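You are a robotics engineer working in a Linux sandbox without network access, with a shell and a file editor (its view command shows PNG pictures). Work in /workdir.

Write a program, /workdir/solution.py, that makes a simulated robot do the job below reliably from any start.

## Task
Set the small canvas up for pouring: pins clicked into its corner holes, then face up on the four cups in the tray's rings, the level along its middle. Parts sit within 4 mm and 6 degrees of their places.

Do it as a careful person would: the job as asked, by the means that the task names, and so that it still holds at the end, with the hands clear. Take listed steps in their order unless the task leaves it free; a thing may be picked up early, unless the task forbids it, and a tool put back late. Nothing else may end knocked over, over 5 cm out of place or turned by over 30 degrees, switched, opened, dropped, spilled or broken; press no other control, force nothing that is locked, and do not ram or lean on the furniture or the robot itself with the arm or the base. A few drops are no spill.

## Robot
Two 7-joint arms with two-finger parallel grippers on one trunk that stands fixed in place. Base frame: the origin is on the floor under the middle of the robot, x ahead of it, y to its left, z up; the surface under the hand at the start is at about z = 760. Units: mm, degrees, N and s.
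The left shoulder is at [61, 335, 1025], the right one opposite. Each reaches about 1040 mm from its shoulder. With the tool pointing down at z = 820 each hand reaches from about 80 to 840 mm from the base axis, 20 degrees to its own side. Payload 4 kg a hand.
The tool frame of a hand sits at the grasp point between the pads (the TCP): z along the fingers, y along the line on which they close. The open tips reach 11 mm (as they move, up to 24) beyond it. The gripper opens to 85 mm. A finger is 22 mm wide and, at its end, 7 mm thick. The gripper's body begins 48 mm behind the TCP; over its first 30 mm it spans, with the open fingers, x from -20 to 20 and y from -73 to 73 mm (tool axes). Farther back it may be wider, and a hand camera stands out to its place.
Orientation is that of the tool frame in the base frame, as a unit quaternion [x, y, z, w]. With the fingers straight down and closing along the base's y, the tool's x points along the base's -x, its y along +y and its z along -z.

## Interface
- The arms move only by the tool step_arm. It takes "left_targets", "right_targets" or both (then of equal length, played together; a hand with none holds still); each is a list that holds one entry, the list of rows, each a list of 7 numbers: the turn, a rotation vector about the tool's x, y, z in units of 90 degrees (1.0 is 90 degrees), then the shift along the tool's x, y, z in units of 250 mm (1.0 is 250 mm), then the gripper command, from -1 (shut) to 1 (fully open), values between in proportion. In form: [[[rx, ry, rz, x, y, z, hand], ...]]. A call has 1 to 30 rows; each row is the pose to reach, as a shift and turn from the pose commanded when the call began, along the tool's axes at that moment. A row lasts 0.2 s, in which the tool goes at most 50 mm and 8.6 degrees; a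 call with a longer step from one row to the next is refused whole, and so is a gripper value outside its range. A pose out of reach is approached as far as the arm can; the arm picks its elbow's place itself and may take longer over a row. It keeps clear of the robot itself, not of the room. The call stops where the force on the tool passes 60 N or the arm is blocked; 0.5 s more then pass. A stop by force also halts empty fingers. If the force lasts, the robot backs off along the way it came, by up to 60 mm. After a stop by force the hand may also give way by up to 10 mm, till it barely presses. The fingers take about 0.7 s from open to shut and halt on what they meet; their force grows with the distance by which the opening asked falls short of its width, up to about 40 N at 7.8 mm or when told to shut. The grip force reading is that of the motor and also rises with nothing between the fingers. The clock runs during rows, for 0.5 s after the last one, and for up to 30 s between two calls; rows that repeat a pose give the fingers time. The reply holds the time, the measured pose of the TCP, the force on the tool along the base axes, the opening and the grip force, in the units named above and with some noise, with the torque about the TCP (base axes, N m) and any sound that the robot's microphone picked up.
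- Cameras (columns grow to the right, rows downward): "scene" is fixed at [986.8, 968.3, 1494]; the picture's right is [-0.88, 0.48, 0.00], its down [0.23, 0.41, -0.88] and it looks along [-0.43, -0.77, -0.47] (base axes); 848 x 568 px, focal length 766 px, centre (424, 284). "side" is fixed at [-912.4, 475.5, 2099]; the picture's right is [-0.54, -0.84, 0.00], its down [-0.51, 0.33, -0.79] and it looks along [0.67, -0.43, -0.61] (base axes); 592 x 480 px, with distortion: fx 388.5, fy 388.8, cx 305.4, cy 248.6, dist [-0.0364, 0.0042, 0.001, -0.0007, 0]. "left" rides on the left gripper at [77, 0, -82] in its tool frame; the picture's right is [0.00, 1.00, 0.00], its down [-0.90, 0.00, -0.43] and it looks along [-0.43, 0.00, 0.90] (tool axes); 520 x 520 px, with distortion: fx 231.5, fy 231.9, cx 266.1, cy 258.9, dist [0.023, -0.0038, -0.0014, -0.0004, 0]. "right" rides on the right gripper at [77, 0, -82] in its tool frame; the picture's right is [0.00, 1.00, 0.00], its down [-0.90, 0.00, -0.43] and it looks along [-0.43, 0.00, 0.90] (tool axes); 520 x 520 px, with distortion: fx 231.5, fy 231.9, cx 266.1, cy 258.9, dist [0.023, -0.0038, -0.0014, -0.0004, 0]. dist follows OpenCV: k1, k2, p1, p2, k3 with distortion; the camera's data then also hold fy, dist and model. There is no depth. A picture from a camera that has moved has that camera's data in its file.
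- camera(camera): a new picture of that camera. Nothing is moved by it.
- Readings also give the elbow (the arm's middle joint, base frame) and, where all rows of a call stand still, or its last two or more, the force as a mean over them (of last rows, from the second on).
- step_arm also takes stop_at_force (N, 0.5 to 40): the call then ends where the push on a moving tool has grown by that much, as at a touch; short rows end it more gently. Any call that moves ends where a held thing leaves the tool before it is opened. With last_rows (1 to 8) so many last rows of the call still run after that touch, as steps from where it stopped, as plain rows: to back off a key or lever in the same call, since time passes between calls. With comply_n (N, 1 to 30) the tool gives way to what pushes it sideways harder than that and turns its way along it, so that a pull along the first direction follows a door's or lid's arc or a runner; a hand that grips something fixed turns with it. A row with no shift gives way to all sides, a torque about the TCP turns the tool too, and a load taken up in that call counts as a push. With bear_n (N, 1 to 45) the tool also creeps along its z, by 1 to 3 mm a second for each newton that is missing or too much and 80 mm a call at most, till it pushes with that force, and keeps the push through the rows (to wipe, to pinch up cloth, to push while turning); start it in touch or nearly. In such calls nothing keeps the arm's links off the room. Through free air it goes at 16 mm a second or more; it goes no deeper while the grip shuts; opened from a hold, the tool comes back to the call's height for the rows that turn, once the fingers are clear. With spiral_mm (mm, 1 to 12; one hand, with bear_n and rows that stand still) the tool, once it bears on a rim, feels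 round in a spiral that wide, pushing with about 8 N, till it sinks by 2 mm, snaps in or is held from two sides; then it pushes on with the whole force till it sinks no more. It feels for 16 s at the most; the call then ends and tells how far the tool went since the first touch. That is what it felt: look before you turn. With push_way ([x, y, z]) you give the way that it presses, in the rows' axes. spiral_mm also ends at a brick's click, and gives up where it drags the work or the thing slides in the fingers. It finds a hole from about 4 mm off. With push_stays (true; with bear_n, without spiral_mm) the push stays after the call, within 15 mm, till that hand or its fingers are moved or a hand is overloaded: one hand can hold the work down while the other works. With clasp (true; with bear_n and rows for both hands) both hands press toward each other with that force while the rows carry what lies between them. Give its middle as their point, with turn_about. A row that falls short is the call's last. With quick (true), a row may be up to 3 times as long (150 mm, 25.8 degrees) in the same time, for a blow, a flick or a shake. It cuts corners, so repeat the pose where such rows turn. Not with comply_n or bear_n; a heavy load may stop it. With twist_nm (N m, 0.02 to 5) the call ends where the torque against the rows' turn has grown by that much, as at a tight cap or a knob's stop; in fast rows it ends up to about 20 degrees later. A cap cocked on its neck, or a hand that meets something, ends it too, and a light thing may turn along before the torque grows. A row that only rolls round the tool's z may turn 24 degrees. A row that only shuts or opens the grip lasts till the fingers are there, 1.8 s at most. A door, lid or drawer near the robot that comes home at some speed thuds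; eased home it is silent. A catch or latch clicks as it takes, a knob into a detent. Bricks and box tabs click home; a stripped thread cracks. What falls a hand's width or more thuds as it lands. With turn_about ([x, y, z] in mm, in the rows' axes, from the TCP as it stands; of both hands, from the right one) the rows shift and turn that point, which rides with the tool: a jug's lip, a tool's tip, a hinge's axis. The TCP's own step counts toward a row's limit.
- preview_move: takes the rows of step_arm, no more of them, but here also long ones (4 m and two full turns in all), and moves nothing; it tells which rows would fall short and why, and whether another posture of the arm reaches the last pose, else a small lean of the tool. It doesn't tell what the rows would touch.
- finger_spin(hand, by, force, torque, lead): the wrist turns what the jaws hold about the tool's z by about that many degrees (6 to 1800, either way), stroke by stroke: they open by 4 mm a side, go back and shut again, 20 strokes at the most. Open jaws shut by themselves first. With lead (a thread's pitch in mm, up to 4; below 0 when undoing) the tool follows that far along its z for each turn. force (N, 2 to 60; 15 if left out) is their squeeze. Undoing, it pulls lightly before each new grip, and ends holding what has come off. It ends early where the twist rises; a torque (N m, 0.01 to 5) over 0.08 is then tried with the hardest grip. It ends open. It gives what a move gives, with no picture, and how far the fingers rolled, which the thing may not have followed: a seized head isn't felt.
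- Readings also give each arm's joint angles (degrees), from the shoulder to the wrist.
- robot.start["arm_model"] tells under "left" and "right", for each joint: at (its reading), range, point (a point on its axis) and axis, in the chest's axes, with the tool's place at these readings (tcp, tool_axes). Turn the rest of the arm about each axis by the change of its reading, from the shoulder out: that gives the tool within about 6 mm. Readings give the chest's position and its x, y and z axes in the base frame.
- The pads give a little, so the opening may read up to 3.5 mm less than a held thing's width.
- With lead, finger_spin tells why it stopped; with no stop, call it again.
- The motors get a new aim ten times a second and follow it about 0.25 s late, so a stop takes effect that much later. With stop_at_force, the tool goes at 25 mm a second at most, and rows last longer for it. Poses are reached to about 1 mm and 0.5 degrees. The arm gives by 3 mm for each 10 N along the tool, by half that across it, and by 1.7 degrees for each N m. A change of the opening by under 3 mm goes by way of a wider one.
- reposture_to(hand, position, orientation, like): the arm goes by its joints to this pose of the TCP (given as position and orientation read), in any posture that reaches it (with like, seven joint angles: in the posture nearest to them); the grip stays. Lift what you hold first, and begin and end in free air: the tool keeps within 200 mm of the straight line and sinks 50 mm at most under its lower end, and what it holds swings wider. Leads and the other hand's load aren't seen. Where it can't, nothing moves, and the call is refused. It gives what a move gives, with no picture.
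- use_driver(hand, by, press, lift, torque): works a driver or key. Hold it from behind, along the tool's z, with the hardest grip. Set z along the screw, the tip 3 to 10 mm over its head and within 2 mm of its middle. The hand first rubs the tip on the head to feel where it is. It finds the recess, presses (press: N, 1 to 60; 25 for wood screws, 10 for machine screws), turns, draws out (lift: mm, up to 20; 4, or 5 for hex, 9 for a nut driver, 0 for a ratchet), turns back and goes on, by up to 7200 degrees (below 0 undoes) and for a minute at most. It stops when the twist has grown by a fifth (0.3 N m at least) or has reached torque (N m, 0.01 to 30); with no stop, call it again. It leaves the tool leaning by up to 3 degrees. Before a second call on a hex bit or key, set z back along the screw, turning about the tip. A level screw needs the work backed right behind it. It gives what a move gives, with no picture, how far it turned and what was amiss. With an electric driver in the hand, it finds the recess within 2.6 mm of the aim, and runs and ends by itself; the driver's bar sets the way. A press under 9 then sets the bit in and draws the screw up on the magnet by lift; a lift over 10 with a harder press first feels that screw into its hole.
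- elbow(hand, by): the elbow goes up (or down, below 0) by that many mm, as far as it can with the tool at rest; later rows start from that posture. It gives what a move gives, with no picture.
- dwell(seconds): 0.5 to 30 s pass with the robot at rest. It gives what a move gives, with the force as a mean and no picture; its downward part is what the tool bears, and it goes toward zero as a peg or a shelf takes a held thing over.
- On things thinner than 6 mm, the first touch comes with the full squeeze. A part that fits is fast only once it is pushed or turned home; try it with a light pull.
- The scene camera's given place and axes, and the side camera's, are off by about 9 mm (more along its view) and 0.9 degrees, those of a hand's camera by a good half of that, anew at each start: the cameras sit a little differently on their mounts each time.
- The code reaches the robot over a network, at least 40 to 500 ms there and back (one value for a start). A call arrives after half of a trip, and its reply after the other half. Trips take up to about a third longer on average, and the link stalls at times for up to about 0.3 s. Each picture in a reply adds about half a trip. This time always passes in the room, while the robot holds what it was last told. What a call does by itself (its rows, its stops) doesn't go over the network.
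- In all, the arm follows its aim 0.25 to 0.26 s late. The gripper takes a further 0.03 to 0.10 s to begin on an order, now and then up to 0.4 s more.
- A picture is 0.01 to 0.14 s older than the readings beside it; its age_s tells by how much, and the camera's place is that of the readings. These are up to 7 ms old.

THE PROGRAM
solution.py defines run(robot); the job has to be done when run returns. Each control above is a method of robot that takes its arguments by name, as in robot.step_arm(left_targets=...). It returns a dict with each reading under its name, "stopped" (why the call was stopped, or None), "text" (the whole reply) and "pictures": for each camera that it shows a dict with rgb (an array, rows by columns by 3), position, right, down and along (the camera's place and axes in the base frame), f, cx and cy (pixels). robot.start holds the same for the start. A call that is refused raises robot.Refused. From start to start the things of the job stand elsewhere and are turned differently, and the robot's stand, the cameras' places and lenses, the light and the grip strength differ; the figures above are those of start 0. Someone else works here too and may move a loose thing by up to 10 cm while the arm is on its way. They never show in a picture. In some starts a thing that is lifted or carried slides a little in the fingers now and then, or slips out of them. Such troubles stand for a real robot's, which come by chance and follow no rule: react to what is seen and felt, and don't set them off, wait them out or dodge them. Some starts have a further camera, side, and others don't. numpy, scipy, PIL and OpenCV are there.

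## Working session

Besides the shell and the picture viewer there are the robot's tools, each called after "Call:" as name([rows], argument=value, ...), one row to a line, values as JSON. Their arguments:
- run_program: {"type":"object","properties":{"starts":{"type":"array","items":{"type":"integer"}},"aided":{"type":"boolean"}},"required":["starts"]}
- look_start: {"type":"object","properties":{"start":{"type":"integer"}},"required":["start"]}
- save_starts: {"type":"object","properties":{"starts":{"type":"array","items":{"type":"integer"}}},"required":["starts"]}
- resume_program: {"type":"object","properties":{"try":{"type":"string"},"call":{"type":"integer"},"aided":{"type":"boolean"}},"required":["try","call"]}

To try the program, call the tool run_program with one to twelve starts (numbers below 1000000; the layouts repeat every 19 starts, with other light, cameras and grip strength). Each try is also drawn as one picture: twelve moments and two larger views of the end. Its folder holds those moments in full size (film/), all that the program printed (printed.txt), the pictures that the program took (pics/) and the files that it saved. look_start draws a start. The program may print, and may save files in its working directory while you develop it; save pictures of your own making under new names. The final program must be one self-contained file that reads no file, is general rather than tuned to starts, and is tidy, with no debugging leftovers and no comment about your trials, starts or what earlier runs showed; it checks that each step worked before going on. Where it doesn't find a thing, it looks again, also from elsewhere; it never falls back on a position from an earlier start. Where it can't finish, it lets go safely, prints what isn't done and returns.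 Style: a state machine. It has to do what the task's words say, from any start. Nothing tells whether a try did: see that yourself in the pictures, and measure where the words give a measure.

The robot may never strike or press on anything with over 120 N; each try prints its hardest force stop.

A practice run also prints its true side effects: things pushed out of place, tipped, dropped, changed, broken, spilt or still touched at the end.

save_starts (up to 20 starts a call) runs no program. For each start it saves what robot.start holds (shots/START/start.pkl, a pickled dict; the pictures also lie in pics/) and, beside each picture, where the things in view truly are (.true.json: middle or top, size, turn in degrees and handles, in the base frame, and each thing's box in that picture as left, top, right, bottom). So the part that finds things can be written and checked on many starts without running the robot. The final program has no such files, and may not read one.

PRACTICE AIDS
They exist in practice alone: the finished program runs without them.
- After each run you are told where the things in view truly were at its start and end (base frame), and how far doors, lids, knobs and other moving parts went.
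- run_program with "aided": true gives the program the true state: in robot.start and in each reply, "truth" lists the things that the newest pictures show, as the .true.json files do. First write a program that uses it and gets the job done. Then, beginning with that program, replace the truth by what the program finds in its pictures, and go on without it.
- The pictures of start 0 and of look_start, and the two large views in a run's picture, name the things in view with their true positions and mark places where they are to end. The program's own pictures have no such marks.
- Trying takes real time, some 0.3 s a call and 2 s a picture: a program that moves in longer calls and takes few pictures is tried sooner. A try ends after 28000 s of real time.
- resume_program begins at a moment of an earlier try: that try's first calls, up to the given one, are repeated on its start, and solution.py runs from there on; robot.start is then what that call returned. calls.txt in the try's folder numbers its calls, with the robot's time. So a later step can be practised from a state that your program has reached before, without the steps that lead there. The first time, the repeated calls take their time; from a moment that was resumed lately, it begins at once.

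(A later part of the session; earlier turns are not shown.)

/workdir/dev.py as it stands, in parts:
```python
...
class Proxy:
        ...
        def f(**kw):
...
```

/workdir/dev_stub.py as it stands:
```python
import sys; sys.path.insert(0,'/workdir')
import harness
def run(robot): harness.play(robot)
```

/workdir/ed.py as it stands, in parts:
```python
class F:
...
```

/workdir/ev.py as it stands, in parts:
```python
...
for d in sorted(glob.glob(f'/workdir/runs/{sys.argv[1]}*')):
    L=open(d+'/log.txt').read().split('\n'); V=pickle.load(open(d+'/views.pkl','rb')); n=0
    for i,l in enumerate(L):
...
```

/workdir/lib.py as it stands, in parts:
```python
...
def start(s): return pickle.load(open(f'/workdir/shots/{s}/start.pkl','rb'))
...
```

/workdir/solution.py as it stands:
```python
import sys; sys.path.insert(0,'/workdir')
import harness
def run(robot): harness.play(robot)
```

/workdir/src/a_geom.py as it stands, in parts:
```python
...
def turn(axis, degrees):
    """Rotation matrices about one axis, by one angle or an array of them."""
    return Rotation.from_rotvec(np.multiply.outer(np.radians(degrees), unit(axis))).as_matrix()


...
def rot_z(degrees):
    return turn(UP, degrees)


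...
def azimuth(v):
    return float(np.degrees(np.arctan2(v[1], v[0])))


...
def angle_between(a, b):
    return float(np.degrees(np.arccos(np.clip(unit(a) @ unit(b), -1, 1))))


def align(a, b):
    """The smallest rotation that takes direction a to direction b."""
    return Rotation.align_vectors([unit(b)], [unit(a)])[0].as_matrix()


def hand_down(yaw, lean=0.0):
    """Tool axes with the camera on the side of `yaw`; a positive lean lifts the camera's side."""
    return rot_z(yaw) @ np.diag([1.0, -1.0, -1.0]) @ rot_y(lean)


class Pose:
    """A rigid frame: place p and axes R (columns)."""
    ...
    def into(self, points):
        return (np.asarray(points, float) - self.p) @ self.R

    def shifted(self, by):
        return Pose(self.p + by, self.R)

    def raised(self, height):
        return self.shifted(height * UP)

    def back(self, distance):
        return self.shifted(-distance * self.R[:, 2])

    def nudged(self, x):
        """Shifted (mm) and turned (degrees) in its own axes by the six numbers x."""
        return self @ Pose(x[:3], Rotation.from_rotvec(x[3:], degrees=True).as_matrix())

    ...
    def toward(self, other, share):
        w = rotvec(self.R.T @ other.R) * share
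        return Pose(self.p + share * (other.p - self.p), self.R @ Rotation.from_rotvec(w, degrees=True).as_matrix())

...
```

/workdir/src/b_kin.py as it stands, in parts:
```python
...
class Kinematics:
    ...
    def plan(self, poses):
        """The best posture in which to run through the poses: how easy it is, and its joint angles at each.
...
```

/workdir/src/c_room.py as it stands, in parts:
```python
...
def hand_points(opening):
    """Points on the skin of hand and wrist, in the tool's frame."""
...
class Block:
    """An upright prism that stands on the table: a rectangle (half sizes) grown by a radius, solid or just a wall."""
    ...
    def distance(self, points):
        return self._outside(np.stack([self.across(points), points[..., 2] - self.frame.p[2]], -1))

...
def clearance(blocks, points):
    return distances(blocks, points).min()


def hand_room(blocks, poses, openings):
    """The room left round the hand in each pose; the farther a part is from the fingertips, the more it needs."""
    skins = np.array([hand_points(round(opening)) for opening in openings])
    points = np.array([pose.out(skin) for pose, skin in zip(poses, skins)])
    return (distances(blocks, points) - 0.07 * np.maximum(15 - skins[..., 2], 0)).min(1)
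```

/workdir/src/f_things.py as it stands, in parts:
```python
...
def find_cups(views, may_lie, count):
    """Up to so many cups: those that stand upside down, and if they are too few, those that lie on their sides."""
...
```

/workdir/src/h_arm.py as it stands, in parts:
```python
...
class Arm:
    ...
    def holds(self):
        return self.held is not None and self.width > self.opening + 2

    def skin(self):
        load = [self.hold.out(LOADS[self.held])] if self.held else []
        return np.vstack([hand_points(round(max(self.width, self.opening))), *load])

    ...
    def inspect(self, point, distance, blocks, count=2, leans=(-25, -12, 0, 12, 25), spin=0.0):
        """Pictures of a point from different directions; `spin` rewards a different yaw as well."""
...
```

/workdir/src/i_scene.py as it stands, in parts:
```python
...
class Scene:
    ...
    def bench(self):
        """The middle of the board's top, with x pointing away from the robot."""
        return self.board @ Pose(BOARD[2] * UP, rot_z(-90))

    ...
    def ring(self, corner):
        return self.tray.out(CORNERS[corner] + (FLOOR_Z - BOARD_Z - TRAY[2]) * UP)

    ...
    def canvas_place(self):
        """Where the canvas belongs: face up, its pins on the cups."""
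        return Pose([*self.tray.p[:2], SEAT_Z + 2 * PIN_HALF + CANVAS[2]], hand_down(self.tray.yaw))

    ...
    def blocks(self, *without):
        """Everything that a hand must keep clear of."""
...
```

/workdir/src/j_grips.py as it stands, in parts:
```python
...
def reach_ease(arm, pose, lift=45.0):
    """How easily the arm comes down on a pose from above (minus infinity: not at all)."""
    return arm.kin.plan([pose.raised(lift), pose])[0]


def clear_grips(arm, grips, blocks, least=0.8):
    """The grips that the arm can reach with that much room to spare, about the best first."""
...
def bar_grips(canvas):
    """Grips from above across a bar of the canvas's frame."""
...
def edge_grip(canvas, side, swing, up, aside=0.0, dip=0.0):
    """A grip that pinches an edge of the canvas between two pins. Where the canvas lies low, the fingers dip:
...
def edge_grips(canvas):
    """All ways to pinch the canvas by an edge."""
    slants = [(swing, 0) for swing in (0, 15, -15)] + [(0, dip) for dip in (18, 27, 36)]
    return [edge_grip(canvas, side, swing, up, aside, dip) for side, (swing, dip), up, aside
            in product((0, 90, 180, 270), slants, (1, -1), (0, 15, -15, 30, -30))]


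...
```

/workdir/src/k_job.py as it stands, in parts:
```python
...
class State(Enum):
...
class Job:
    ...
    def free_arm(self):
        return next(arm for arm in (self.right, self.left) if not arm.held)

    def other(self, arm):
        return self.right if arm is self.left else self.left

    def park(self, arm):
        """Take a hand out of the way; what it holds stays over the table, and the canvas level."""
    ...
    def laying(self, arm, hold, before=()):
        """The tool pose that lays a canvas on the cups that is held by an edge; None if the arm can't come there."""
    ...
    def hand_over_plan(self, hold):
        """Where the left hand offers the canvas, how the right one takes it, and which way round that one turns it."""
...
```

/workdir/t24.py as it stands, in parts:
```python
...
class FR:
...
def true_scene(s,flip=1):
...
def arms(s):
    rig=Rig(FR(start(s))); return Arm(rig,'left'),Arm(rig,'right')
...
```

```bash
cd /workdir && cat lib.py && cat > t43.py <<'EOF'
from t24 import *
def job_at(s):
    j=Job(FR(start(s))); sc=j.scene=true_scene(s); sc.pins=[]; sc.filled={0,1,2,3}
    sc.cups=[Pose(sc.ring(i)+CUP_HALF*UP) for i in range(4)]
    return j
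if __name__=='__main__':
  for s in range(19):
    j=job_at(s); sc=j.scene; t0=time.time()
    g=next((g for g in clear_grips(j.left,bar_grips(sc.canvas),sc.blocks()) if j.hand_over_plan(g.hold)),None)
    if g is None: print(s,'NO'); continue
    offer,grip,way=j.hand_over_plan(g.hold); t1=time.time()-t0
    sc.canvas=None
    lay=j.laying(j.right,grip.hold)
    arm=j.right; arm.held='canvas'; arm.hold=grip.hold; arm.opening=0
    waits=[lay.shifted([0,arm.sign*a,h]) for a in (290,240,190) for h in (30,60)]
    ok=[(int(arm.kin.plan([w,lay])[0]>0), int(clearance(sc.blocks(),w.out(arm.skin())))) for w in waits]
    print(s,'offer',offer.p.round(),'right',grip.tool.p.round(),'dir',grip.tool.R[:,2].round(2),'lay',lay.p.round(),lay.R[:,2].round(2),ok,'%.1fs'%t1)
EOF
timeout 500 python t43.py
```

```text
import glob,os,pickle,json,time
for _f in sorted(glob.glob('/workdir/src/*.py')):
    exec(compile(open(_f).read(),_f,'exec'))
np.set_printoptions(precision=2,suppress=True,linewidth=200)
def start(s): return pickle.load(open(f'/workdir/shots/{s}/start.pkl','rb'))
def truth(s):
    seen={}
    for f in glob.glob(f'/workdir/shots/{s}/pics/*.true.json'):
        for t in json.load(open(f))['things']: seen[(t['name'],tuple(t['centre']))]=t
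    return [seen[k] for k in sorted(seen)]
0 offer [595. 150. 964.] right [655.  50. 945.] dir [-0.  1.  0.] lay [ 579. -197.  855.] [0.1  0.99 0.  ] [(0, 40), (0, 40), (1, 38), (1, 40), (1, 26), (1, 40)] 1.0s
1 offer [545. 150. 964.] right [605.  50. 945.] dir [0. 1. 0.] lay [ 620. -200.  855.] [-0.  1.  0.] [(0, -10), (0, -8), (0, -1), (0, -1), (1, 13), (1, 29)] 1.5s
2 offer [615. 250. 964.] right [555. 150. 945.] dir [0. 1. 0.] lay [ 570. -100.  855.] [-0.  1.  0.] [(1, -10), (1, -8), (1, -1), (1, -1), (1, 22), (1, 29)] 1.2s
3 offer [545. 300. 964.] right [605. 200. 945.] dir [0. 1. 0.] lay [620. -50. 855.] [-0.  1.  0.] [(1, -10), (1, -8), (1, -1), (1, -1), (1, 22), (1, 29)] 1.1s
4 offer [595. 250. 964.] right [655. 150. 945.] dir [0. 1. 0.] lay [ 670. -100.  855.] [-0.  1.  0.] [(0, -10), (0, -8), (1, -1), (1, -1), (1, 22), (1, 29)] 1.2s
5 offer [595. 300. 964.] right [655. 200. 945.] dir [0. 1. 0.] lay [670. -50. 855.] [-0.  1.  0.] [(1, -10), (1, -8), (1, -1), (1, -1), (1, 22), (1, 29)] 1.1s
6 offer [530. 248. 964.] right [590. 148. 945.] dir [0. 1. 0.] lay [ 605. -103.  855.] [-0.  1.  0.] [(1, -10), (1, -8), (1, -2), (1, -2), (1, 22), (1, 29)] 1.2s
7 offer [715. 250. 964.] right [655. 150. 945.] dir [0. 1. 0.] lay [ 670. -100.  855.] [-0.  1.  0.] [(0, -10), (0, -8), (1, -1), (1, -1), (1, 22), (1, 29)] 1.3s
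8 offer [545. 250. 964.] right [605. 150. 945.] dir [0. 1. 0.] lay [637. -92. 855.] [-0.02  1.    0.  ] [(0, -29), (0, -8), (1, 7), (1, 7), (1, 5), (1, 13)] 1.3s
9 offer [545. 250. 964.] right [605. 150. 945.] dir [0. 1. 0.] lay [ 620. -100.  855.] [-0.  1.  0.] [(1, -10), (1, -8), (1, -1), (1, -1), (1, 22), (1, 29)] 1.2s
10 offer [531. 167. 964.] right [591.  68. 945.] dir [0. 1. 0.] lay [ 612. -182.  855.] [-0.02  1.    0.  ] [(0, -4), (0, -4), (0, -1), (0, -1), (1, 25), (1, 33)] 1.4s
11 offer [551. 165. 964.] right [611.  65. 945.] dir [0. 1. 0.] lay [ 620. -186.  855.] [0.02 1.   0.  ] [(0, -15), (0, -8), (0, -2), (0, -2), (1, 19), (1, 26)] 1.2s
12 offer [595. 250. 964.] right [655. 150. 945.] dir [0. 1. 0.] lay [ 670. -100.  855.] [-0.  1.  0.] [(0, -10), (0, -8), (1, -1), (1, -1), (1, 22), (1, 29)] 1.2s
13 offer [595. 150. 964.] right [655.  50. 945.] dir [-0.  1.  0.] lay [ 670. -200.  855.] [-0.  1.  0.] [(0, -10), (0, -8), (0, -1), (0, -1), (0, 22), (0, 29)] 1.2s
14 offer [595. 200. 964.] right [655. 100. 945.] dir [0. 1. 0.] lay [ 670. -150.  855.] [-0.  1.  0.] [(0, -10), (0, -8), (0, -1), (0, -1), (1, 22), (1, 29)] 1.2s
15 offer [595. 200. 964.] right [655. 100. 945.] dir [0. 1. 0.] lay [ 670. -150.  855.] [-0.  1.  0.] [(0, -10), (0, -8), (0, -1), (0, -1), (1, 22), (1, 29)] 1.2s
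16 offer [545. 250. 964.] right [605. 150. 945.] dir [0. 1. 0.] lay [ 620. -100.  855.] [-0.  1.  0.] [(1, -10), (1, -8), (1, -1), (1, -1), (1, 22), (1, 29)] 1.2s
17 offer [545. 343. 964.] right [605. 243. 945.] dir [0. 1. 0.] lay [614.  -8. 855.] [0.02 1.   0.  ] [(1, -15), (1, -8), (1, -2), (1, -2), (1, 19), (1, 26)] 1.2s
18 offer [645. 300. 964.] right [705. 200. 945.] dir [-0.  1.  0.] lay [720. -50. 855.] [-0.  1.  0.] [(0, -10), (0, -8), (1, -1), (1, -1), (1, 22), (1, 29)] 1.1s
```

```bash
cd /workdir && cat ed.py && python - <<'EOF'
from ed import F
with F('k') as f:
    f.r('''            waits = (laying.shifted([0, arm.sign * aside, height]) for aside in (290, 240, 190) for height in (30, 60))
''','''            place = laying @ arm.hold
            waits = (Pose(place.p + [0, arm.sign * aside, height], rot_z(arm.sign * swing) @ place.R) @ arm.hold.inv()
                     for aside, swing, height in product((290, 240, 190), (0, 30, 60), (30, 60, 90)))
''')
EOF
cat > t43.py <<'EOF'
from t24 import *
def job_at(s):
    j=Job(FR(start(s))); sc=j.scene=true_scene(s); sc.pins=[]; sc.filled={0,1,2,3}
    sc.cups=[Pose(sc.ring(i)+CUP_HALF*UP) for i in range(4)]
    return j
if __name__=='__main__':
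  for s in range(19):
    j=job_at(s); sc=j.scene; t0=time.time()
    sc.canvas=None; out=[]
    for arm in j.arms:
      for side in (0,90):
       for up in(1,-1):
        g=edge_grip(sc.canvas_place(),side,0,up)
        lay=j.laying(arm,g.hold)
        if lay is None: out.append('--'); continue
        arm.held='canvas'; arm.hold=g.hold; arm.opening=0
        place=lay@arm.hold
        r=next(((aside,swing,h) for aside,swing,h in product((290, 240, 190), (0, 30, 60), (30, 60, 90)) for w in [Pose(place.p + [0, arm.sign * aside, h], rot_z(arm.sign * swing) @ place.R) @ arm.hold.inv()] if arm.kin.plan([w,lay])[0]>0 and clearance(sc.blocks(),w.out(arm.skin()))>15),None)
        out.append(str(r).replace(' ',''))
      out.append('|')
    print(s,sc.tray.p.round(),round(sc.tray.yaw),*out)
EOF
timeout 500 python t43.py
```

```text
class F:
    def __init__(s,n):
        import glob; s.p=glob.glob(f'/workdir/src/{n}*')[0]; s.s=open(s.p).read()
    def r(s,a,b,n=1):
        assert a in s.s,('missing',a[:70]); assert n!=1 or s.s.count(a)==1,('many',a[:70]); s.s=s.s.replace(a,b); return s
    def b(s,a,b,new):
        i=s.s.index(a); j=s.s.index(b,i) if b else len(s.s); s.s=s.s[:i]+new+s.s[j:]; return s
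    def __enter__(s): return s
    def __exit__(s,t,*a):
        if t is None: open(s.p,'w').write(s.s)
0 [589. -98. 776.] 84 -- -- (290,30,30) (290,30,30) | (290,30,30) (290,30,30) (290,30,60) (290,30,60) |
1 [ 620. -100.  776.] -90 -- -- (290,30,30) (290,30,30) | (290,30,30) (290,30,30) (290,30,30) (290,30,30) |
2 [570.   0. 776.] -90 -- -- (290,30,30) (290,30,30) | (290,0,30) (290,0,90) (290,30,60) (290,30,60) |
3 [620.  50. 776.] -90 -- -- (290,30,30) (290,30,30) | (290,0,30) (290,0,90) (290,30,30) (290,30,30) |
4 [670.   0. 776.] -90 -- -- (290,30,30) (290,30,30) | (290,30,30) (290,30,30) (290,30,30) (290,30,30) |
5 [670.  50. 776.] -90 -- -- (290,30,30) (290,30,30) | (290,0,30) (290,0,90) (290,0,30) (290,0,30) |
6 [605.  -3. 776.] -90 -- -- (290,30,30) (290,30,30) | (290,0,30) (290,0,90) (290,30,30) (290,30,30) |
7 [670.   0. 776.] -90 -- -- (290,30,30) (290,30,30) | (290,30,30) (290,30,30) (290,30,30) (290,30,30) |
8 [635.   8. 776.] -89 -- -- (290,30,30) (290,30,30) | (290,30,30) (290,30,30) (290,30,30) (290,30,30) |
9 [620.   0. 776.] -90 -- -- -- -- | (290,0,30) (290,30,30) -- -- |
10 [610. -82. 776.] -89 -- -- (290,30,30) (290,30,30) | (290,30,30) (290,30,30) (290,30,30) (290,30,30) |
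11 [622. -86. 776.] -91 -- -- (290,30,30) (290,30,30) | (290,30,30) (290,30,30) (290,30,30) (290,30,30) |
12 [670.   0. 776.] -90 -- -- (290,30,30) (290,30,30) | (290,30,30) (290,30,30) (290,30,30) (290,30,30) |
13 [ 670. -100.  776.] -90 -- -- (290,0,30) (290,0,30) | (290,30,30) (290,30,30) (290,30,30) (290,30,30) |
14 [670. -50. 776.] -90 -- -- (290,0,30) (290,0,30) | (290,30,30) (290,30,30) (290,30,30) (290,30,30) |
15 [670. -50. 776.] -90 -- -- (290,0,30) (290,0,30) | (290,30,30) (290,30,30) (290,30,60) (290,30,60) |
16 [620.   0. 776.] -90 -- -- (290,30,30) (290,30,30) | (290,0,30) (290,30,30) (290,30,60) (290,30,60) |
17 [616.  92. 776.] -91 -- -- -- -- | (290,0,60) (290,0,90) -- -- |
18 [720.  50. 776.] -90 -- -- (290,30,30) (290,30,30) | (290,30,30) (290,30,30) (290,0,30) (290,0,30) |
```

```bash
cd /workdir && cat > t44.py <<'EOF'
from t43 import *
def options(j,canvas):
    scene=j.scene; self=j
    scene.canvas, flat = canvas, Pose(canvas.p, align(canvas.R[:, 2], -UP) @ canvas.R)
    blocks, lift = scene.blocks(canvas), max(20, scene.canvas_place().p[2] + 15 - canvas.p[2])
    def can_finish(arm, grip):
        lifted = flat.raised(lift) @ grip.hold.inv()
        way = [grip.tool.back(70), grip.tool.back(35), grip.tool, grip.tool.toward(lifted, 0.5), lifted]
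        return hand_room(blocks, way, [grip.opening] * 3 + [22] * 2).min() > -2 and self.laying(arm, grip.hold, way)
    return next(((arm, grip) for least in (3, 0) for arm in (self.right, self.left)
                   for grip in clear_grips(arm, edge_grips(canvas), blocks, least) if can_finish(arm, grip)),None)
def show(j,c):
    t0=time.time(); o=options(j,c)
    return 'none' if o is None else '%s az%.0f dip%.0f'%(o[0].side[0],azimuth(o[1].tool.R[:,2]),90-angle_between(o[1].tool.R[:,2],-UP))
if __name__=='__main__':
  rng=np.random.default_rng(0)
  for s in (0,3,9,13,15,17,18):
    j=job_at(s); sc=j.scene; sc.canvas=None; out=[]
    P=sc.canvas_place()
    out.append('oncups:'+show(j,P.nudged([5,3,0,0,0,4])))
    for k in range(5):
        c=Pose([*sc.bench.out([rng.uniform(-50,50),rng.uniform(170,290),0])[:2],803],hand_down(rng.uniform(0,180)))
        sc.level=None if k%2 else sc.level
        out.append(show(j,c))
    print(s,*out,sep=' | ')
  j=job_at(3); print(show(j,Pose([590,245,818],hand_down(90)@turn([0,1,0],9))), show(j,Pose([590,245,818],hand_down(90)@turn([1,0,0],9))))
  j=job_at(15); j.scene.cups=j.scene.cups[:2]; print(show(j,Pose([634,-9,815],hand_down(90)@turn([0,1,0],5))))
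EOF
timeout 500 python t44.py
```

```text
0 | oncups:r az-10 dip0 | none | none | none | none | none
3 | oncups:r az-4 dip0 | none | none | none | none | none
9 | oncups:r az86 dip0 | none | none | none | none | none
13 | oncups:r az86 dip0 | none | none | none | none | none
15 | oncups:r az-4 dip0 | none | none | none | none | none
17 | oncups:r az85 dip0 | none | none | none | none | none
18 | oncups:r az-4 dip0 | none | none | none | none | none
r az6 dip35 r az-0 dip27
r az4 dip36
```

```bash
cd /workdir && cat > t45.py <<'EOF'
from t44 import *
j=job_at(3); sc=j.scene; sc.level=None
c=Pose([*sc.bench.out([0,230,0])[:2],803],hand_down(90)); sc.canvas=c
blocks=sc.blocks(c)
for side in (0,90,180,270):
  for dip in (18,27,36,45,54):
    row=[]
    for up in(1,-1):
        g=edge_grip(c,side,0,up,0,dip)
        rooms=[hand_room(blocks,[g.tool],[g.opening-sh])[0] for sh in(0,7)]
        lifted=c.raised(67)@g.hold.inv()
        way = [g.tool.back(70), g.tool.back(35), g.tool, g.tool.toward(lifted, 0.5), lifted]
        row.append('az%.0f room %s way %s reach %s lay %s'%(azimuth(g.tool.R[:,2]),np.round(rooms,1),hand_room(blocks, way, [g.opening] * 3 + [22] * 2).round(0),[round(max(-9,reach_ease(a,g.tool))) for a in j.arms],[int(bool(j.laying(a,g.hold,way))) for a in j.arms]))
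    print(side,dip,*row,sep=' | ')
EOF
timeout 500 python t45.py
```

```text
0 | 18 | az-90 room [-71.3 -71.3] way [-84. -86. -71. -78. -96.] reach [18, -9] lay [0, 0] | az-90 room [-71.3 -71.3] way [-84. -86. -71. -78. -96.] reach [18, -9] lay [0, 0]
0 | 27 | az-90 room [-61.5 -61.5] way [-75. -75. -62. -75. -96.] reach [25, -9] lay [0, 0] | az-90 room [-61.5 -61.5] way [-75. -75. -62. -75. -96.] reach [25, -9] lay [0, 0]
0 | 36 | az-90 room [-48.2 -48.2] way [-48. -48. -48. -71. -96.] reach [30, -9] lay [0, 0] | az-90 room [-48.2 -48.2] way [-38. -48. -48. -71. -96.] reach [30, -9] lay [0, 0]
0 | 45 | az-90 room [-20.8 -20.8] way [-37. -24. -21. -65. -96.] reach [30, -9] lay [0, 0] | az-90 room [-20.8 -20.8] way [-11.  -4. -21. -65. -96.] reach [30, -9] lay [0, 0]
0 | 54 | az-90 room [5.5 5.8] way [-19.  -1.   6. -58. -96.] reach [30, -9] lay [0, 0] | az-90 room [5.5 5.8] way [ 15.  16.   6. -58. -96.] reach [30, -9] lay [0, 0]
90 | 18 | az180 room [-75. -75.] way [ -69.  -64.  -75.  -83. -103.] reach [-9, -9] lay [0, 0] | az180 room [-75. -75.] way [ -69.  -64.  -75.  -83. -103.] reach [-9, -9] lay [0, 0]
90 | 27 | az180 room [-40. -40.] way [ -45.  -48.  -40.  -64. -103.] reach [-9, -9] lay [0, 0] | az180 room [-40. -40.] way [ -45.  -48.  -40.  -64. -103.] reach [-9, -9] lay [0, 0]
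90 | 36 | az180 room [-8. -8.] way [ -12.  -14.   -8.  -44. -103.] reach [-9, -9] lay [0, 0] | az180 room [-8. -8.] way [ -12.  -14.   -8.  -44. -103.] reach [-9, -9] lay [0, 0]
90 | 45 | az180 room [3.9 5.4] way [   9.   11.    4.  -26. -103.] reach [-9, -9] lay [0, 0] | az180 room [3.9 5.4] way [   9.   11.    4.  -26. -103.] reach [-9, -9] lay [0, 0]
90 | 54 | az180 room [5.5 5.8] way [  17.   17.    6.  -16. -103.] reach [-9, -9] lay [0, 0] | az180 room [5.5 5.8] way [  17.   17.    6.  -16. -103.] reach [-9, -9] lay [0, 0]
180 | 18 | az90 room [-22.2 -22.2] way [-10. -16. -22. -11. -15.] reach [5, 30] lay [0, 1] | az90 room [-22.2 -22.2] way [-10. -16. -22. -11. -15.] reach [5, 30] lay [0, 1]
180 | 27 | az90 room [-20.2 -17.4] way [-10. -15. -20.  -8. -15.] reach [13, 30] lay [0, 1] | az90 room [-20.2 -17.4] way [-10. -15. -20.  -8. -15.] reach [13, 30] lay [0, 1]
180 | 36 | az90 room [-21.4 -19.8] way [-10. -12. -21.  -7. -15.] reach [21, 22] lay [0, 1] | az90 room [-21.4 -19.8] way [-10. -12. -21.  -7. -15.] reach [21, 30] lay [0, 1]
180 | 45 | az90 room [-21.9 -21.1] way [ -2. -13. -22.  -7. -15.] reach [29, 4] lay [0, 1] | az90 room [-21.9 -21.1] way [ -2. -13. -22.  -7. -15.] reach [29, 30] lay [0, 1]
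180 | 54 | az90 room [-18.6 -18.8] way [  7.  -9. -19.  -6. -15.] reach [30, 13] lay [0, 0] | az90 room [-18.6 -18.8] way [  7.  -9. -19.  -6. -15.] reach [30, 30] lay [0, 1]
270 | 18 | az-0 room [-14.5 -16.2] way [ 14.   1. -15.  10.  17.] reach [-9, 30] lay [0, 1] | az-0 room [-14.5 -16.2] way [ 14.   1. -15.  10.  17.] reach [-9, 30] lay [0, 1]
270 | 27 | az-0 room [-10.6 -11.9] way [ 17.   5. -11.  15.  17.] reach [-9, 30] lay [0, 1] | az-0 room [-10.6 -11.9] way [ 17.   5. -11.  15.  17.] reach [-9, 25] lay [0, 1]
270 | 36 | az-0 room [-6.3 -5.8] way [17.  8. -6. 17. 17.] reach [-9, 30] lay [0, 1] | az-0 room [-6.3 -5.8] way [17.  8. -6. 17. 17.] reach [-9, 14] lay [0, 1]
270 | 45 | az-0 room [-2.7 -0.5] way [17. 13. -3. 17. 17.] reach [-9, 30] lay [0, 1] | az-0 room [-2.7 -0.5] way [17. 13. -3. 17. 17.] reach [-9, -3] lay [0, 1]
270 | 54 | az-0 room [-5.3 -2.9] way [17. 17. -5. 17. 17.] reach [-4, 30] lay [0, 1] | az-0 room [-5.3 -2.9] way [17. 17. -5. 17. 17.] reach [-4, 4] lay [0, 0]
```

```bash
cd /workdir && cat > t45.py <<'EOF'
from t44 import *
j=job_at(3); sc=j.scene; print('bench',sc.bench.p,sc.bench.yaw,'tray',sc.bench.into(sc.tray.p),'cork',sc.bench.into(sc.cork.p),sc.cork.yaw,'canvas',sc.bench.into(sc.canvas.p),'level',sc.bench.into(sc.level.p)); sc.level=None
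c=Pose([*sc.bench.out([0,230,0])[:2],803],hand_down(90)); sc.canvas=c
blocks=sc.blocks(c)
for side in (270,):
  for dip in (18,27,36,45,54):
        g=edge_grip(c,side,0,1,0,dip)
        pts=g.tool.out(hand_points(round(g.opening)))
        print(dip,[(i,round(b.distance(pts).min(),1)) for i,b in enumerate(blocks) if b.distance(pts).min()<12], pts[:,2].min().round(1), hand_points(round(g.opening))[pts[:,2].argmin()])
EOF
timeout 500 python t45.py
```

```text
bench [585.  50. 768.] 0.0 tray [35.  0.  8.] cork [-100.  260.    8.] -89.99999999999999 canvas [ 85. 276.   9.] level [-199.  -83.    1.]
18 [(0, np.float64(-5.7)), (7, np.float64(-11.9))] 762.3 [-19.   -68.89 -58.  ]
27 [(0, np.float64(4.0)), (7, np.float64(-8.0))] 772.0 [-17.  -53.  -23.1]
36 [(0, np.float64(3.9)), (7, np.float64(-4.0))] 771.9 [-11.   -33.5   20.12]
45 [(0, np.float64(3.9)), (7, np.float64(-2.2))] 771.9 [-11.   -38.    18.23]
54 [(0, np.float64(5.5)), (7, np.float64(-4.5))] 773.5 [-11.   -42.5   15.62]
```

```bash
cd /workdir && python - <<'EOF'
from ed import F
with F('j') as f:
    f.r("for dip in (18, 27, 36)]","for dip in (18, 27, 36, 45)]")
EOF
cat > t45.py <<'EOF'
from t44 import *
rng=np.random.default_rng(0)
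for s in (0,3,9,13,15,17,18):
    j=job_at(s); sc=j.scene; sc.canvas=None; out=[]; print(s,'cork',sc.bench.into(sc.cork.p).round(),'tray',sc.bench.into(sc.tray.p).round(),'level',sc.bench.into(sc.level.p).round())
    for k in range(8):
        b=[rng.uniform(0,70),rng.uniform(225,290),0]; y=rng.uniform(-30,30)+90
        c=Pose([*sc.bench.out(b)[:2],803],hand_down(y))
        out.append('%d,%d,%d:'%(b[0],b[1],y)+show(j,c))
    print(s,*out,sep=' | ')
EOF
timeout 500 python t45.py
```

```text
0 cork [-100.  260.    8.] tray [-46.   2.   8.] level [-145. -262.   15.]
0 | 44,242,62:r az-28 dip45 | 1,277,114:none | 42,272,92:r az3 dip45 | 65,278,60:none | 60,227,103:none | 12,281,92:none | 20,252,61:none | 8,268,98:none
3 cork [-100.  260.    8.] tray [35.  0.  8.] level [-199.  -83.    1.]
3 | 43,249,119:none | 68,269,99:r az9 dip45 | 48,250,68:none | 50,259,78:none | 34,282,116:r az26 dip45 | 25,262,79:none | 41,246,83:none | 62,239,97:r az7 dip45
9 cork [-100.  260.    8.] tray [35.  0.  8.] level [-153.  -85.   15.]
9 | 5,279,107:none | 16,281,63:none | 23,234,87:none | 55,239,63:none | 28,237,65:none | 40,244,100:none | 13,286,81:none | 7,265,115:none
13 cork [-100.  260.    8.] tray [35.  0.  8.] level [-157. -121.   15.]
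13 | 30,287,89:r az90 dip36 | 29,265,119:l az30 dip45 | 66,254,105:none | 34,259,107:none | 29,272,102:none | 65,232,103:none | 64,287,60:none | 60,288,117:l az27 dip45
15 cork [-100.  260.    8.] tray [35.  0.  8.] level [-100. -260.   15.]
15 | 10,288,113:none | 57,256,73:r az-16 dip45 | 56,285,75:r az-14 dip45 | 37,253,115:l az26 dip45 | 2,272,96:r az97 dip45 | 1,271,60:none | 53,258,115:l az26 dip45 | 4,279,64:none
17 cork [-99. 260.   8.] tray [35. -0.  8.] level [-145.  -43.   15.]
17 | 24,252,117:none | 39,241,74:none | 62,239,67:none | 20,263,93:none | 56,261,77:none | 28,278,97:none | 67,249,93:none | 41,280,68:none
18 cork [-100.  260.    8.] tray [35.  0.  8.] level [-162. -207.   15.]
18 | 28,284,62:none | 57,251,109:r az20 dip45 | 0,248,64:none | 45,242,102:r az12 dip45 | 66,233,111:r az22 dip45 | 4,249,85:none | 34,288,106:r az17 dip45 | 21,242,111:none
```

```bash
cd /workdir && ls runs | tr '\n' ' '; echo; for d in runs/01[3-9]* runs/02*; do if [ -f $d/log.txt ]; then grep -H -E "^(!!|INJECT)" $d/log.txt | sed 's/runs\///; s/\/log.txt//' | cut -c1-130; elif [ -f $d/printed.txt ]; then grep -H . $d/printed.txt | cut -c1-130; fi; done | grep -v "set up for" | head -120
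```

```text
002_start0 003_start0 004_start0 005_start0 006_start0 007_start0 008_start0 009_start0 010_start0 011_start1 011_start3 012_start0 012_start12 012_start17 012_start18 012_start2 012_start5 012_start6 012_start9 013_start0 013_start9 014_start0 015_start0 016_start0 017_start0 017_start1 017_start2 017_start5 018_start0 018_start2 019_start0 020_start0 020_start3 020_start4 020_start6 021_start1 021_start3 021_start5 021_start6 022_start10 022_start3 022_start5 022_start7 022_start8 022_start9 023_start11 023_start13 023_start14 023_start15 023_start16 023_start19 024_start1001 024_start1005 024_start13 024_start2004 024_start5002 024_start5008 025_start3003 025_start3017 025_start4000 025_start4012 025_start4024 025_start4036 
013_start0:!! SEAT_PIN: the left arm stopped in row 3 (left hand): it sank and bears again, or is held from two sides; the command
013_start9:!! SEAT_PIN: the left arm stopped in row 3 (left hand): it sank and bears again, or is held from two sides; the command
015_start0:!! SEAT_PIN: the canvas is no longer where it was seen
016_start0:!! PICK_CUP: the right arm stopped in row 2 (right hand): the held thing left the tool; the commanded pose is now the m
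017_start0:!! SEAT_PIN: the canvas has moved
017_start0:!! SEAT_PIN: the canvas has moved
017_start0:!! SEAT_PIN: the canvas has moved
017_start0:!! SEAT_PIN: the canvas has moved
017_start1:!! SEAT_PIN: the canvas has moved
017_start1:!! SEAT_PIN: the canvas has moved
017_start1:!! SEAT_PIN: the pin isn't where the fingers took it
017_start1:!! SEAT_PIN: the pin isn't where the fingers took it
017_start2:!! SEAT_PIN: the canvas has moved
017_start2:!! SEAT_PIN: the canvas has moved
017_start2:!! SEAT_PIN: the canvas has moved
017_start2:!! SEAT_PIN: the canvas has moved
017_start5:!! SEAT_PIN: the canvas has moved
017_start5:!! SEAT_PIN: the canvas has moved
017_start5:!! SEAT_PIN: the canvas has moved
017_start5:!! SEAT_PIN: the canvas has moved
018_start0:!! LAY_CANVAS: the tray is no longer where it was seen
018_start0:!! SURVEY: the canvas isn't in sight
018_start0:!! SURVEY: the canvas isn't in sight
018_start0:!! SURVEY: the canvas isn't in sight
018_start2:!! LAY_CANVAS: the tray is no longer where it was seen
018_start2:!! SURVEY: the canvas isn't in sight
018_start2:!! SURVEY: the canvas isn't in sight
018_start2:!! SURVEY: the canvas isn't in sight
019_start0:!! CHECK: the canvas isn't where it was put
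019_start0:!! LAY_CANVAS: a cup has left its ring
019_start0:!! PICK_CUP: a cup isn't in sight
019_start0:!! PICK_CUP: a cup isn't in sight
019_start0:!! PICK_CUP: the left arm stopped in row 2 (left hand): the held thing left the tool; the commanded pose is now the mea
019_start0:!! PICK_CUP: a cup isn't in sight
019_start0:!! Not done: cups in the rings, canvas on the cups, level on the canvas
020_start0:!! REGRIP_CANVAS: the canvas has slipped out of the right hand
020_start0:!! PLACE_CUP: the cup isn't where the fingers took it
020_start0:!! PICK_CUP: a cup isn't in sight
020_start0:!! PICK_CUP: a cup isn't in sight
020_start0:!! PICK_CUP: a cup isn't in sight
020_start0:!! PICK_CUP: a cup isn't in sight
020_start0:!! Not done: cups in the rings, canvas on the cups, level on the canvas
020_start3:!! TURN_PIN: the pin has slipped out of the left hand
020_start3:!! PASS_CANVAS: the left arm stopped in row 7 (left hand): the held thing left the tool; the commanded pose is now the 
020_start3:!! LAY_CANVAS: a cup has left its ring
020_start3:!! PICK_CUP: a cup isn't in sight
020_start3:!! PICK_CUP: a cup isn't in sight
020_start3:!! PICK_CUP: a cup isn't in sight
020_start3:!! Not done: cups in the rings, canvas on the cups, level on the canvas
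020_start4:!! SEAT_PIN: the left arm fell short of [737. 404. 848.]
020_start4:!! SEAT_PIN: the pin has slipped out of the left hand
020_start4:!! LAY_CANVAS: a cup has left its ring
020_start4:!! PICK_CUP: the cup is no longer where it was seen
020_start4:!! LAY_CANVAS: the tray is out of reach
020_start4:!! LAY_CANVAS: the tray is out of reach
020_start4:!! Not done: canvas on the cups, level on the canvas
020_start6:!! SEAT_PIN: reposture_to was refused: it found no way there; nothing moved
020_start6:!! SURVEY: reposture_to was refused: it found no way there; nothing moved
020_start6:!! SURVEY: reposture_to was refused: it found no way there; nothing moved
020_start6:!! SURVEY: reposture_to was refused: it found no way there; nothing moved
020_start6:!! SURVEY: reposture_to was refused: it found no way there; nothing moved
020_start6:!! SURVEY: reposture_to was refused: it found no way there; nothing moved
020_start6:!! While letting go: reposture_to was refused: it found no way there; nothing moved
020_start6:!! Not done: pins in the canvas, cups in the rings, canvas on the cups, level on the canvas
021_start1:!! PICK_LEVEL: the level is no longer where it was seen
021_start1:!! PICK_LEVEL: the level is no longer where it was seen
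021_start3:!! SEAT_PIN: the pin has shifted in the left hand
021_start3:!! SURVEY: the canvas isn't in sight
021_start3:!! SURVEY: the canvas isn't in sight
021_start3:!! SURVEY: the canvas isn't in sight
021_start3:!! SURVEY: the canvas isn't in sight
021_start3:!! SURVEY: the canvas isn't in sight
021_start3:!! SURVEY: the canvas isn't in sight
021_start3:!! SURVEY: the left arm stopped in row 3 (left hand): the held thing left the tool; the commanded pose is now the measu
021_start3:!! While letting go: the pin has slipped out of the left hand
021_start3:!! Not done: pins in the canvas, cups in the rings, canvas on the cups, level on the canvas
021_start5:!! PICK_PIN: the fingers don't get round the pin
021_start5:!! PICK_PIN: the fingers have no room round the pin
021_start5:!! PICK_PIN: the fingers have no room round the pin
021_start5:!! PICK_PIN: the fingers have no room round the pin
021_start5:!! PICK_PIN: the fingers have no room round the pin
021_start5:!! PICK_PIN: the pin is no longer where it was seen
021_start5:!! PICK_PIN: the fingers have no room round the pin
021_start5:!! PICK_PIN: the fingers have no room round the pin
021_start5:!! Not done: pins in the canvas, cups in the rings, canvas on the cups, level on the canvas
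022_start10:!! PICK_CUP: the cup is no longer where it was seen
022_start10:!! PLACE_CUP: the right arm stopped in row 7 (right hand): the held thing left the tool; the commanded pose is now the
022_start3:!! PICK_PIN: the pin has moved
022_start3:!! PASS_CANVAS: the left arm stopped in row 9 (left hand): the held thing left the tool; the commanded pose is now the 
022_start8:!! TURN_PIN: the left arm stopped in row 15 (left hand): the held thing left the tool; the commanded pose is now the me
022_start9:!! PICK_CUP: the cup has moved
runs/023_start13/printed.txt:PRESS_PIN: the pin doesn't click home
runs/023_start13/printed.txt:PICK_PIN: the fingers don't get round the pin
runs/023_start14/printed.txt:PICK_CUP: the cup has moved
runs/023_start14/printed.txt:PLACE_CUP: the tray is no longer where it was seen
runs/023_start14/printed.txt:PLACE_CUP: the tray is no longer where it was seen
runs/023_start14/printed.txt:PLACE_CUP: the tray is no longer where it was seen
runs/023_start14/printed.txt:PLACE_CUP: the tray is no longer where it was seen
runs/023_start14/printed.txt:PLACE_CUP: the cup has slipped out of the right hand
runs/023_start14/printed.txt:PICK_CUP: a cup isn't in sight
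runs/023_start14/printed.txt:PICK_CUP: a cup isn't in sight
runs/023_start14/printed.txt:Not done: cups in the rings, canvas on the cups, level on the canvas
024_start1001:INJECT tip at [ 539.66 -455.66  813.  ]
024_start1001:!! PLACE_CUP: injected
024_start1001:!! PICK_CUP: the fingers missed the cup
024_start1001:INJECT tip at [ 737.87 -353.44  813.  ]
024_start1001:!! PLACE_CUP: injected
024_start1001:INJECT tip at [ 617.95 -354.99  813.  ]
024_start1001:!! PLACE_CUP: injected
024_start1001:!! PICK_CUP: the fingers missed the cup
024_start1001:!! PICK_CUP: the fingers missed the cup
024_start1001:!! PICK_CUP: the fingers missed the cup
024_start1001:!! PICK_CUP: the fingers missed the cup
024_start1001:!! PICK_CUP: the fingers missed the cup
024_start1001:!! PICK_CUP: the fingers missed the cup
024_start1005:INJECT tip at [505.44 -92.27 813.  ]
024_start1005:!! PLACE_CUP: injected
024_start1005:!! PICK_CUP: the cup has moved
024_start1005:INJECT tip at [626.73 -95.53 813.  ]
024_start1005:!! PLACE_CUP: injected
```

```bash
cd /workdir && python - <<'EOF'
from ed import F
with F('k') as f:
    f.r('''        if self.right.held == "canvas" and self.right.holds():
            self.left.held = None
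''','''        if self.left.held == self.right.held == "canvas" and self.right.holds():
            self.left.held = None
''')
    f.r('''            self.setbacks += 1
''','''            self.setbacks, self.scene.hovering = self.setbacks + 1, []
''')
    f.r('''        scene.pins.append(pin)
        return State.PICK_PIN''','''        scene.pins.append(pin)
        return State.CHOOSE''')
    f.r("views += self.free_arm().inspect(scene.tray.p, 280, scene.blocks())","views += self.look_at_tray(280, 2)")
    f.r('''            blocks = scene.blocks() + [Block(scene.tray.p, 0, [200, 500], 860)]
            cups = find_cups(views + self.free_arm().inspect(scene.tray.p, 300, blocks, 3), scene.is_work_area, count)
''','''            cups = find_cups(views + self.look_at_tray(300, 3), scene.is_work_area, count)
''')
    f.r('''    def free_arm(self):
        return next(arm for arm in (self.right, self.left) if not arm.held)
''','''    def free_arms(self):
        return [arm for arm in (self.right, self.left) if not arm.held]
''')
    f.r('''    def survey(self):
''','''    def look_at_tray(self, distance, count):
        """Closer pictures of the tray, if a hand is free to take them."""
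        scene = self.scene
        blocks = scene.blocks() + [Block(scene.tray.p, 0, [200, 500], 860)]
        return [view for arm in self.free_arms()[:1] for view in arm.inspect(scene.tray.p, distance, blocks, count)]

    def survey(self):
''')
    f.r('''        arms = [arm for arm in (self.right, self.left) if not arm.held]
        self.park(self.other(arms[0]))
        cup, share''','''        arms = self.free_arms()
        self.park(self.other(arms[0]))
        cup, share''')
with F('h') as f:
    f.r("np.arange(min(start.p[2], target.p[2]), 1120, 15.0)","np.arange(min(start.p[2], target.p[2], 1110), 1120, 15.0)")
EOF
cp dev_stub.py solution.py; python -c "import lib" && python -m pyflakes --version 2>/dev/null
```

```text
(no output)
```

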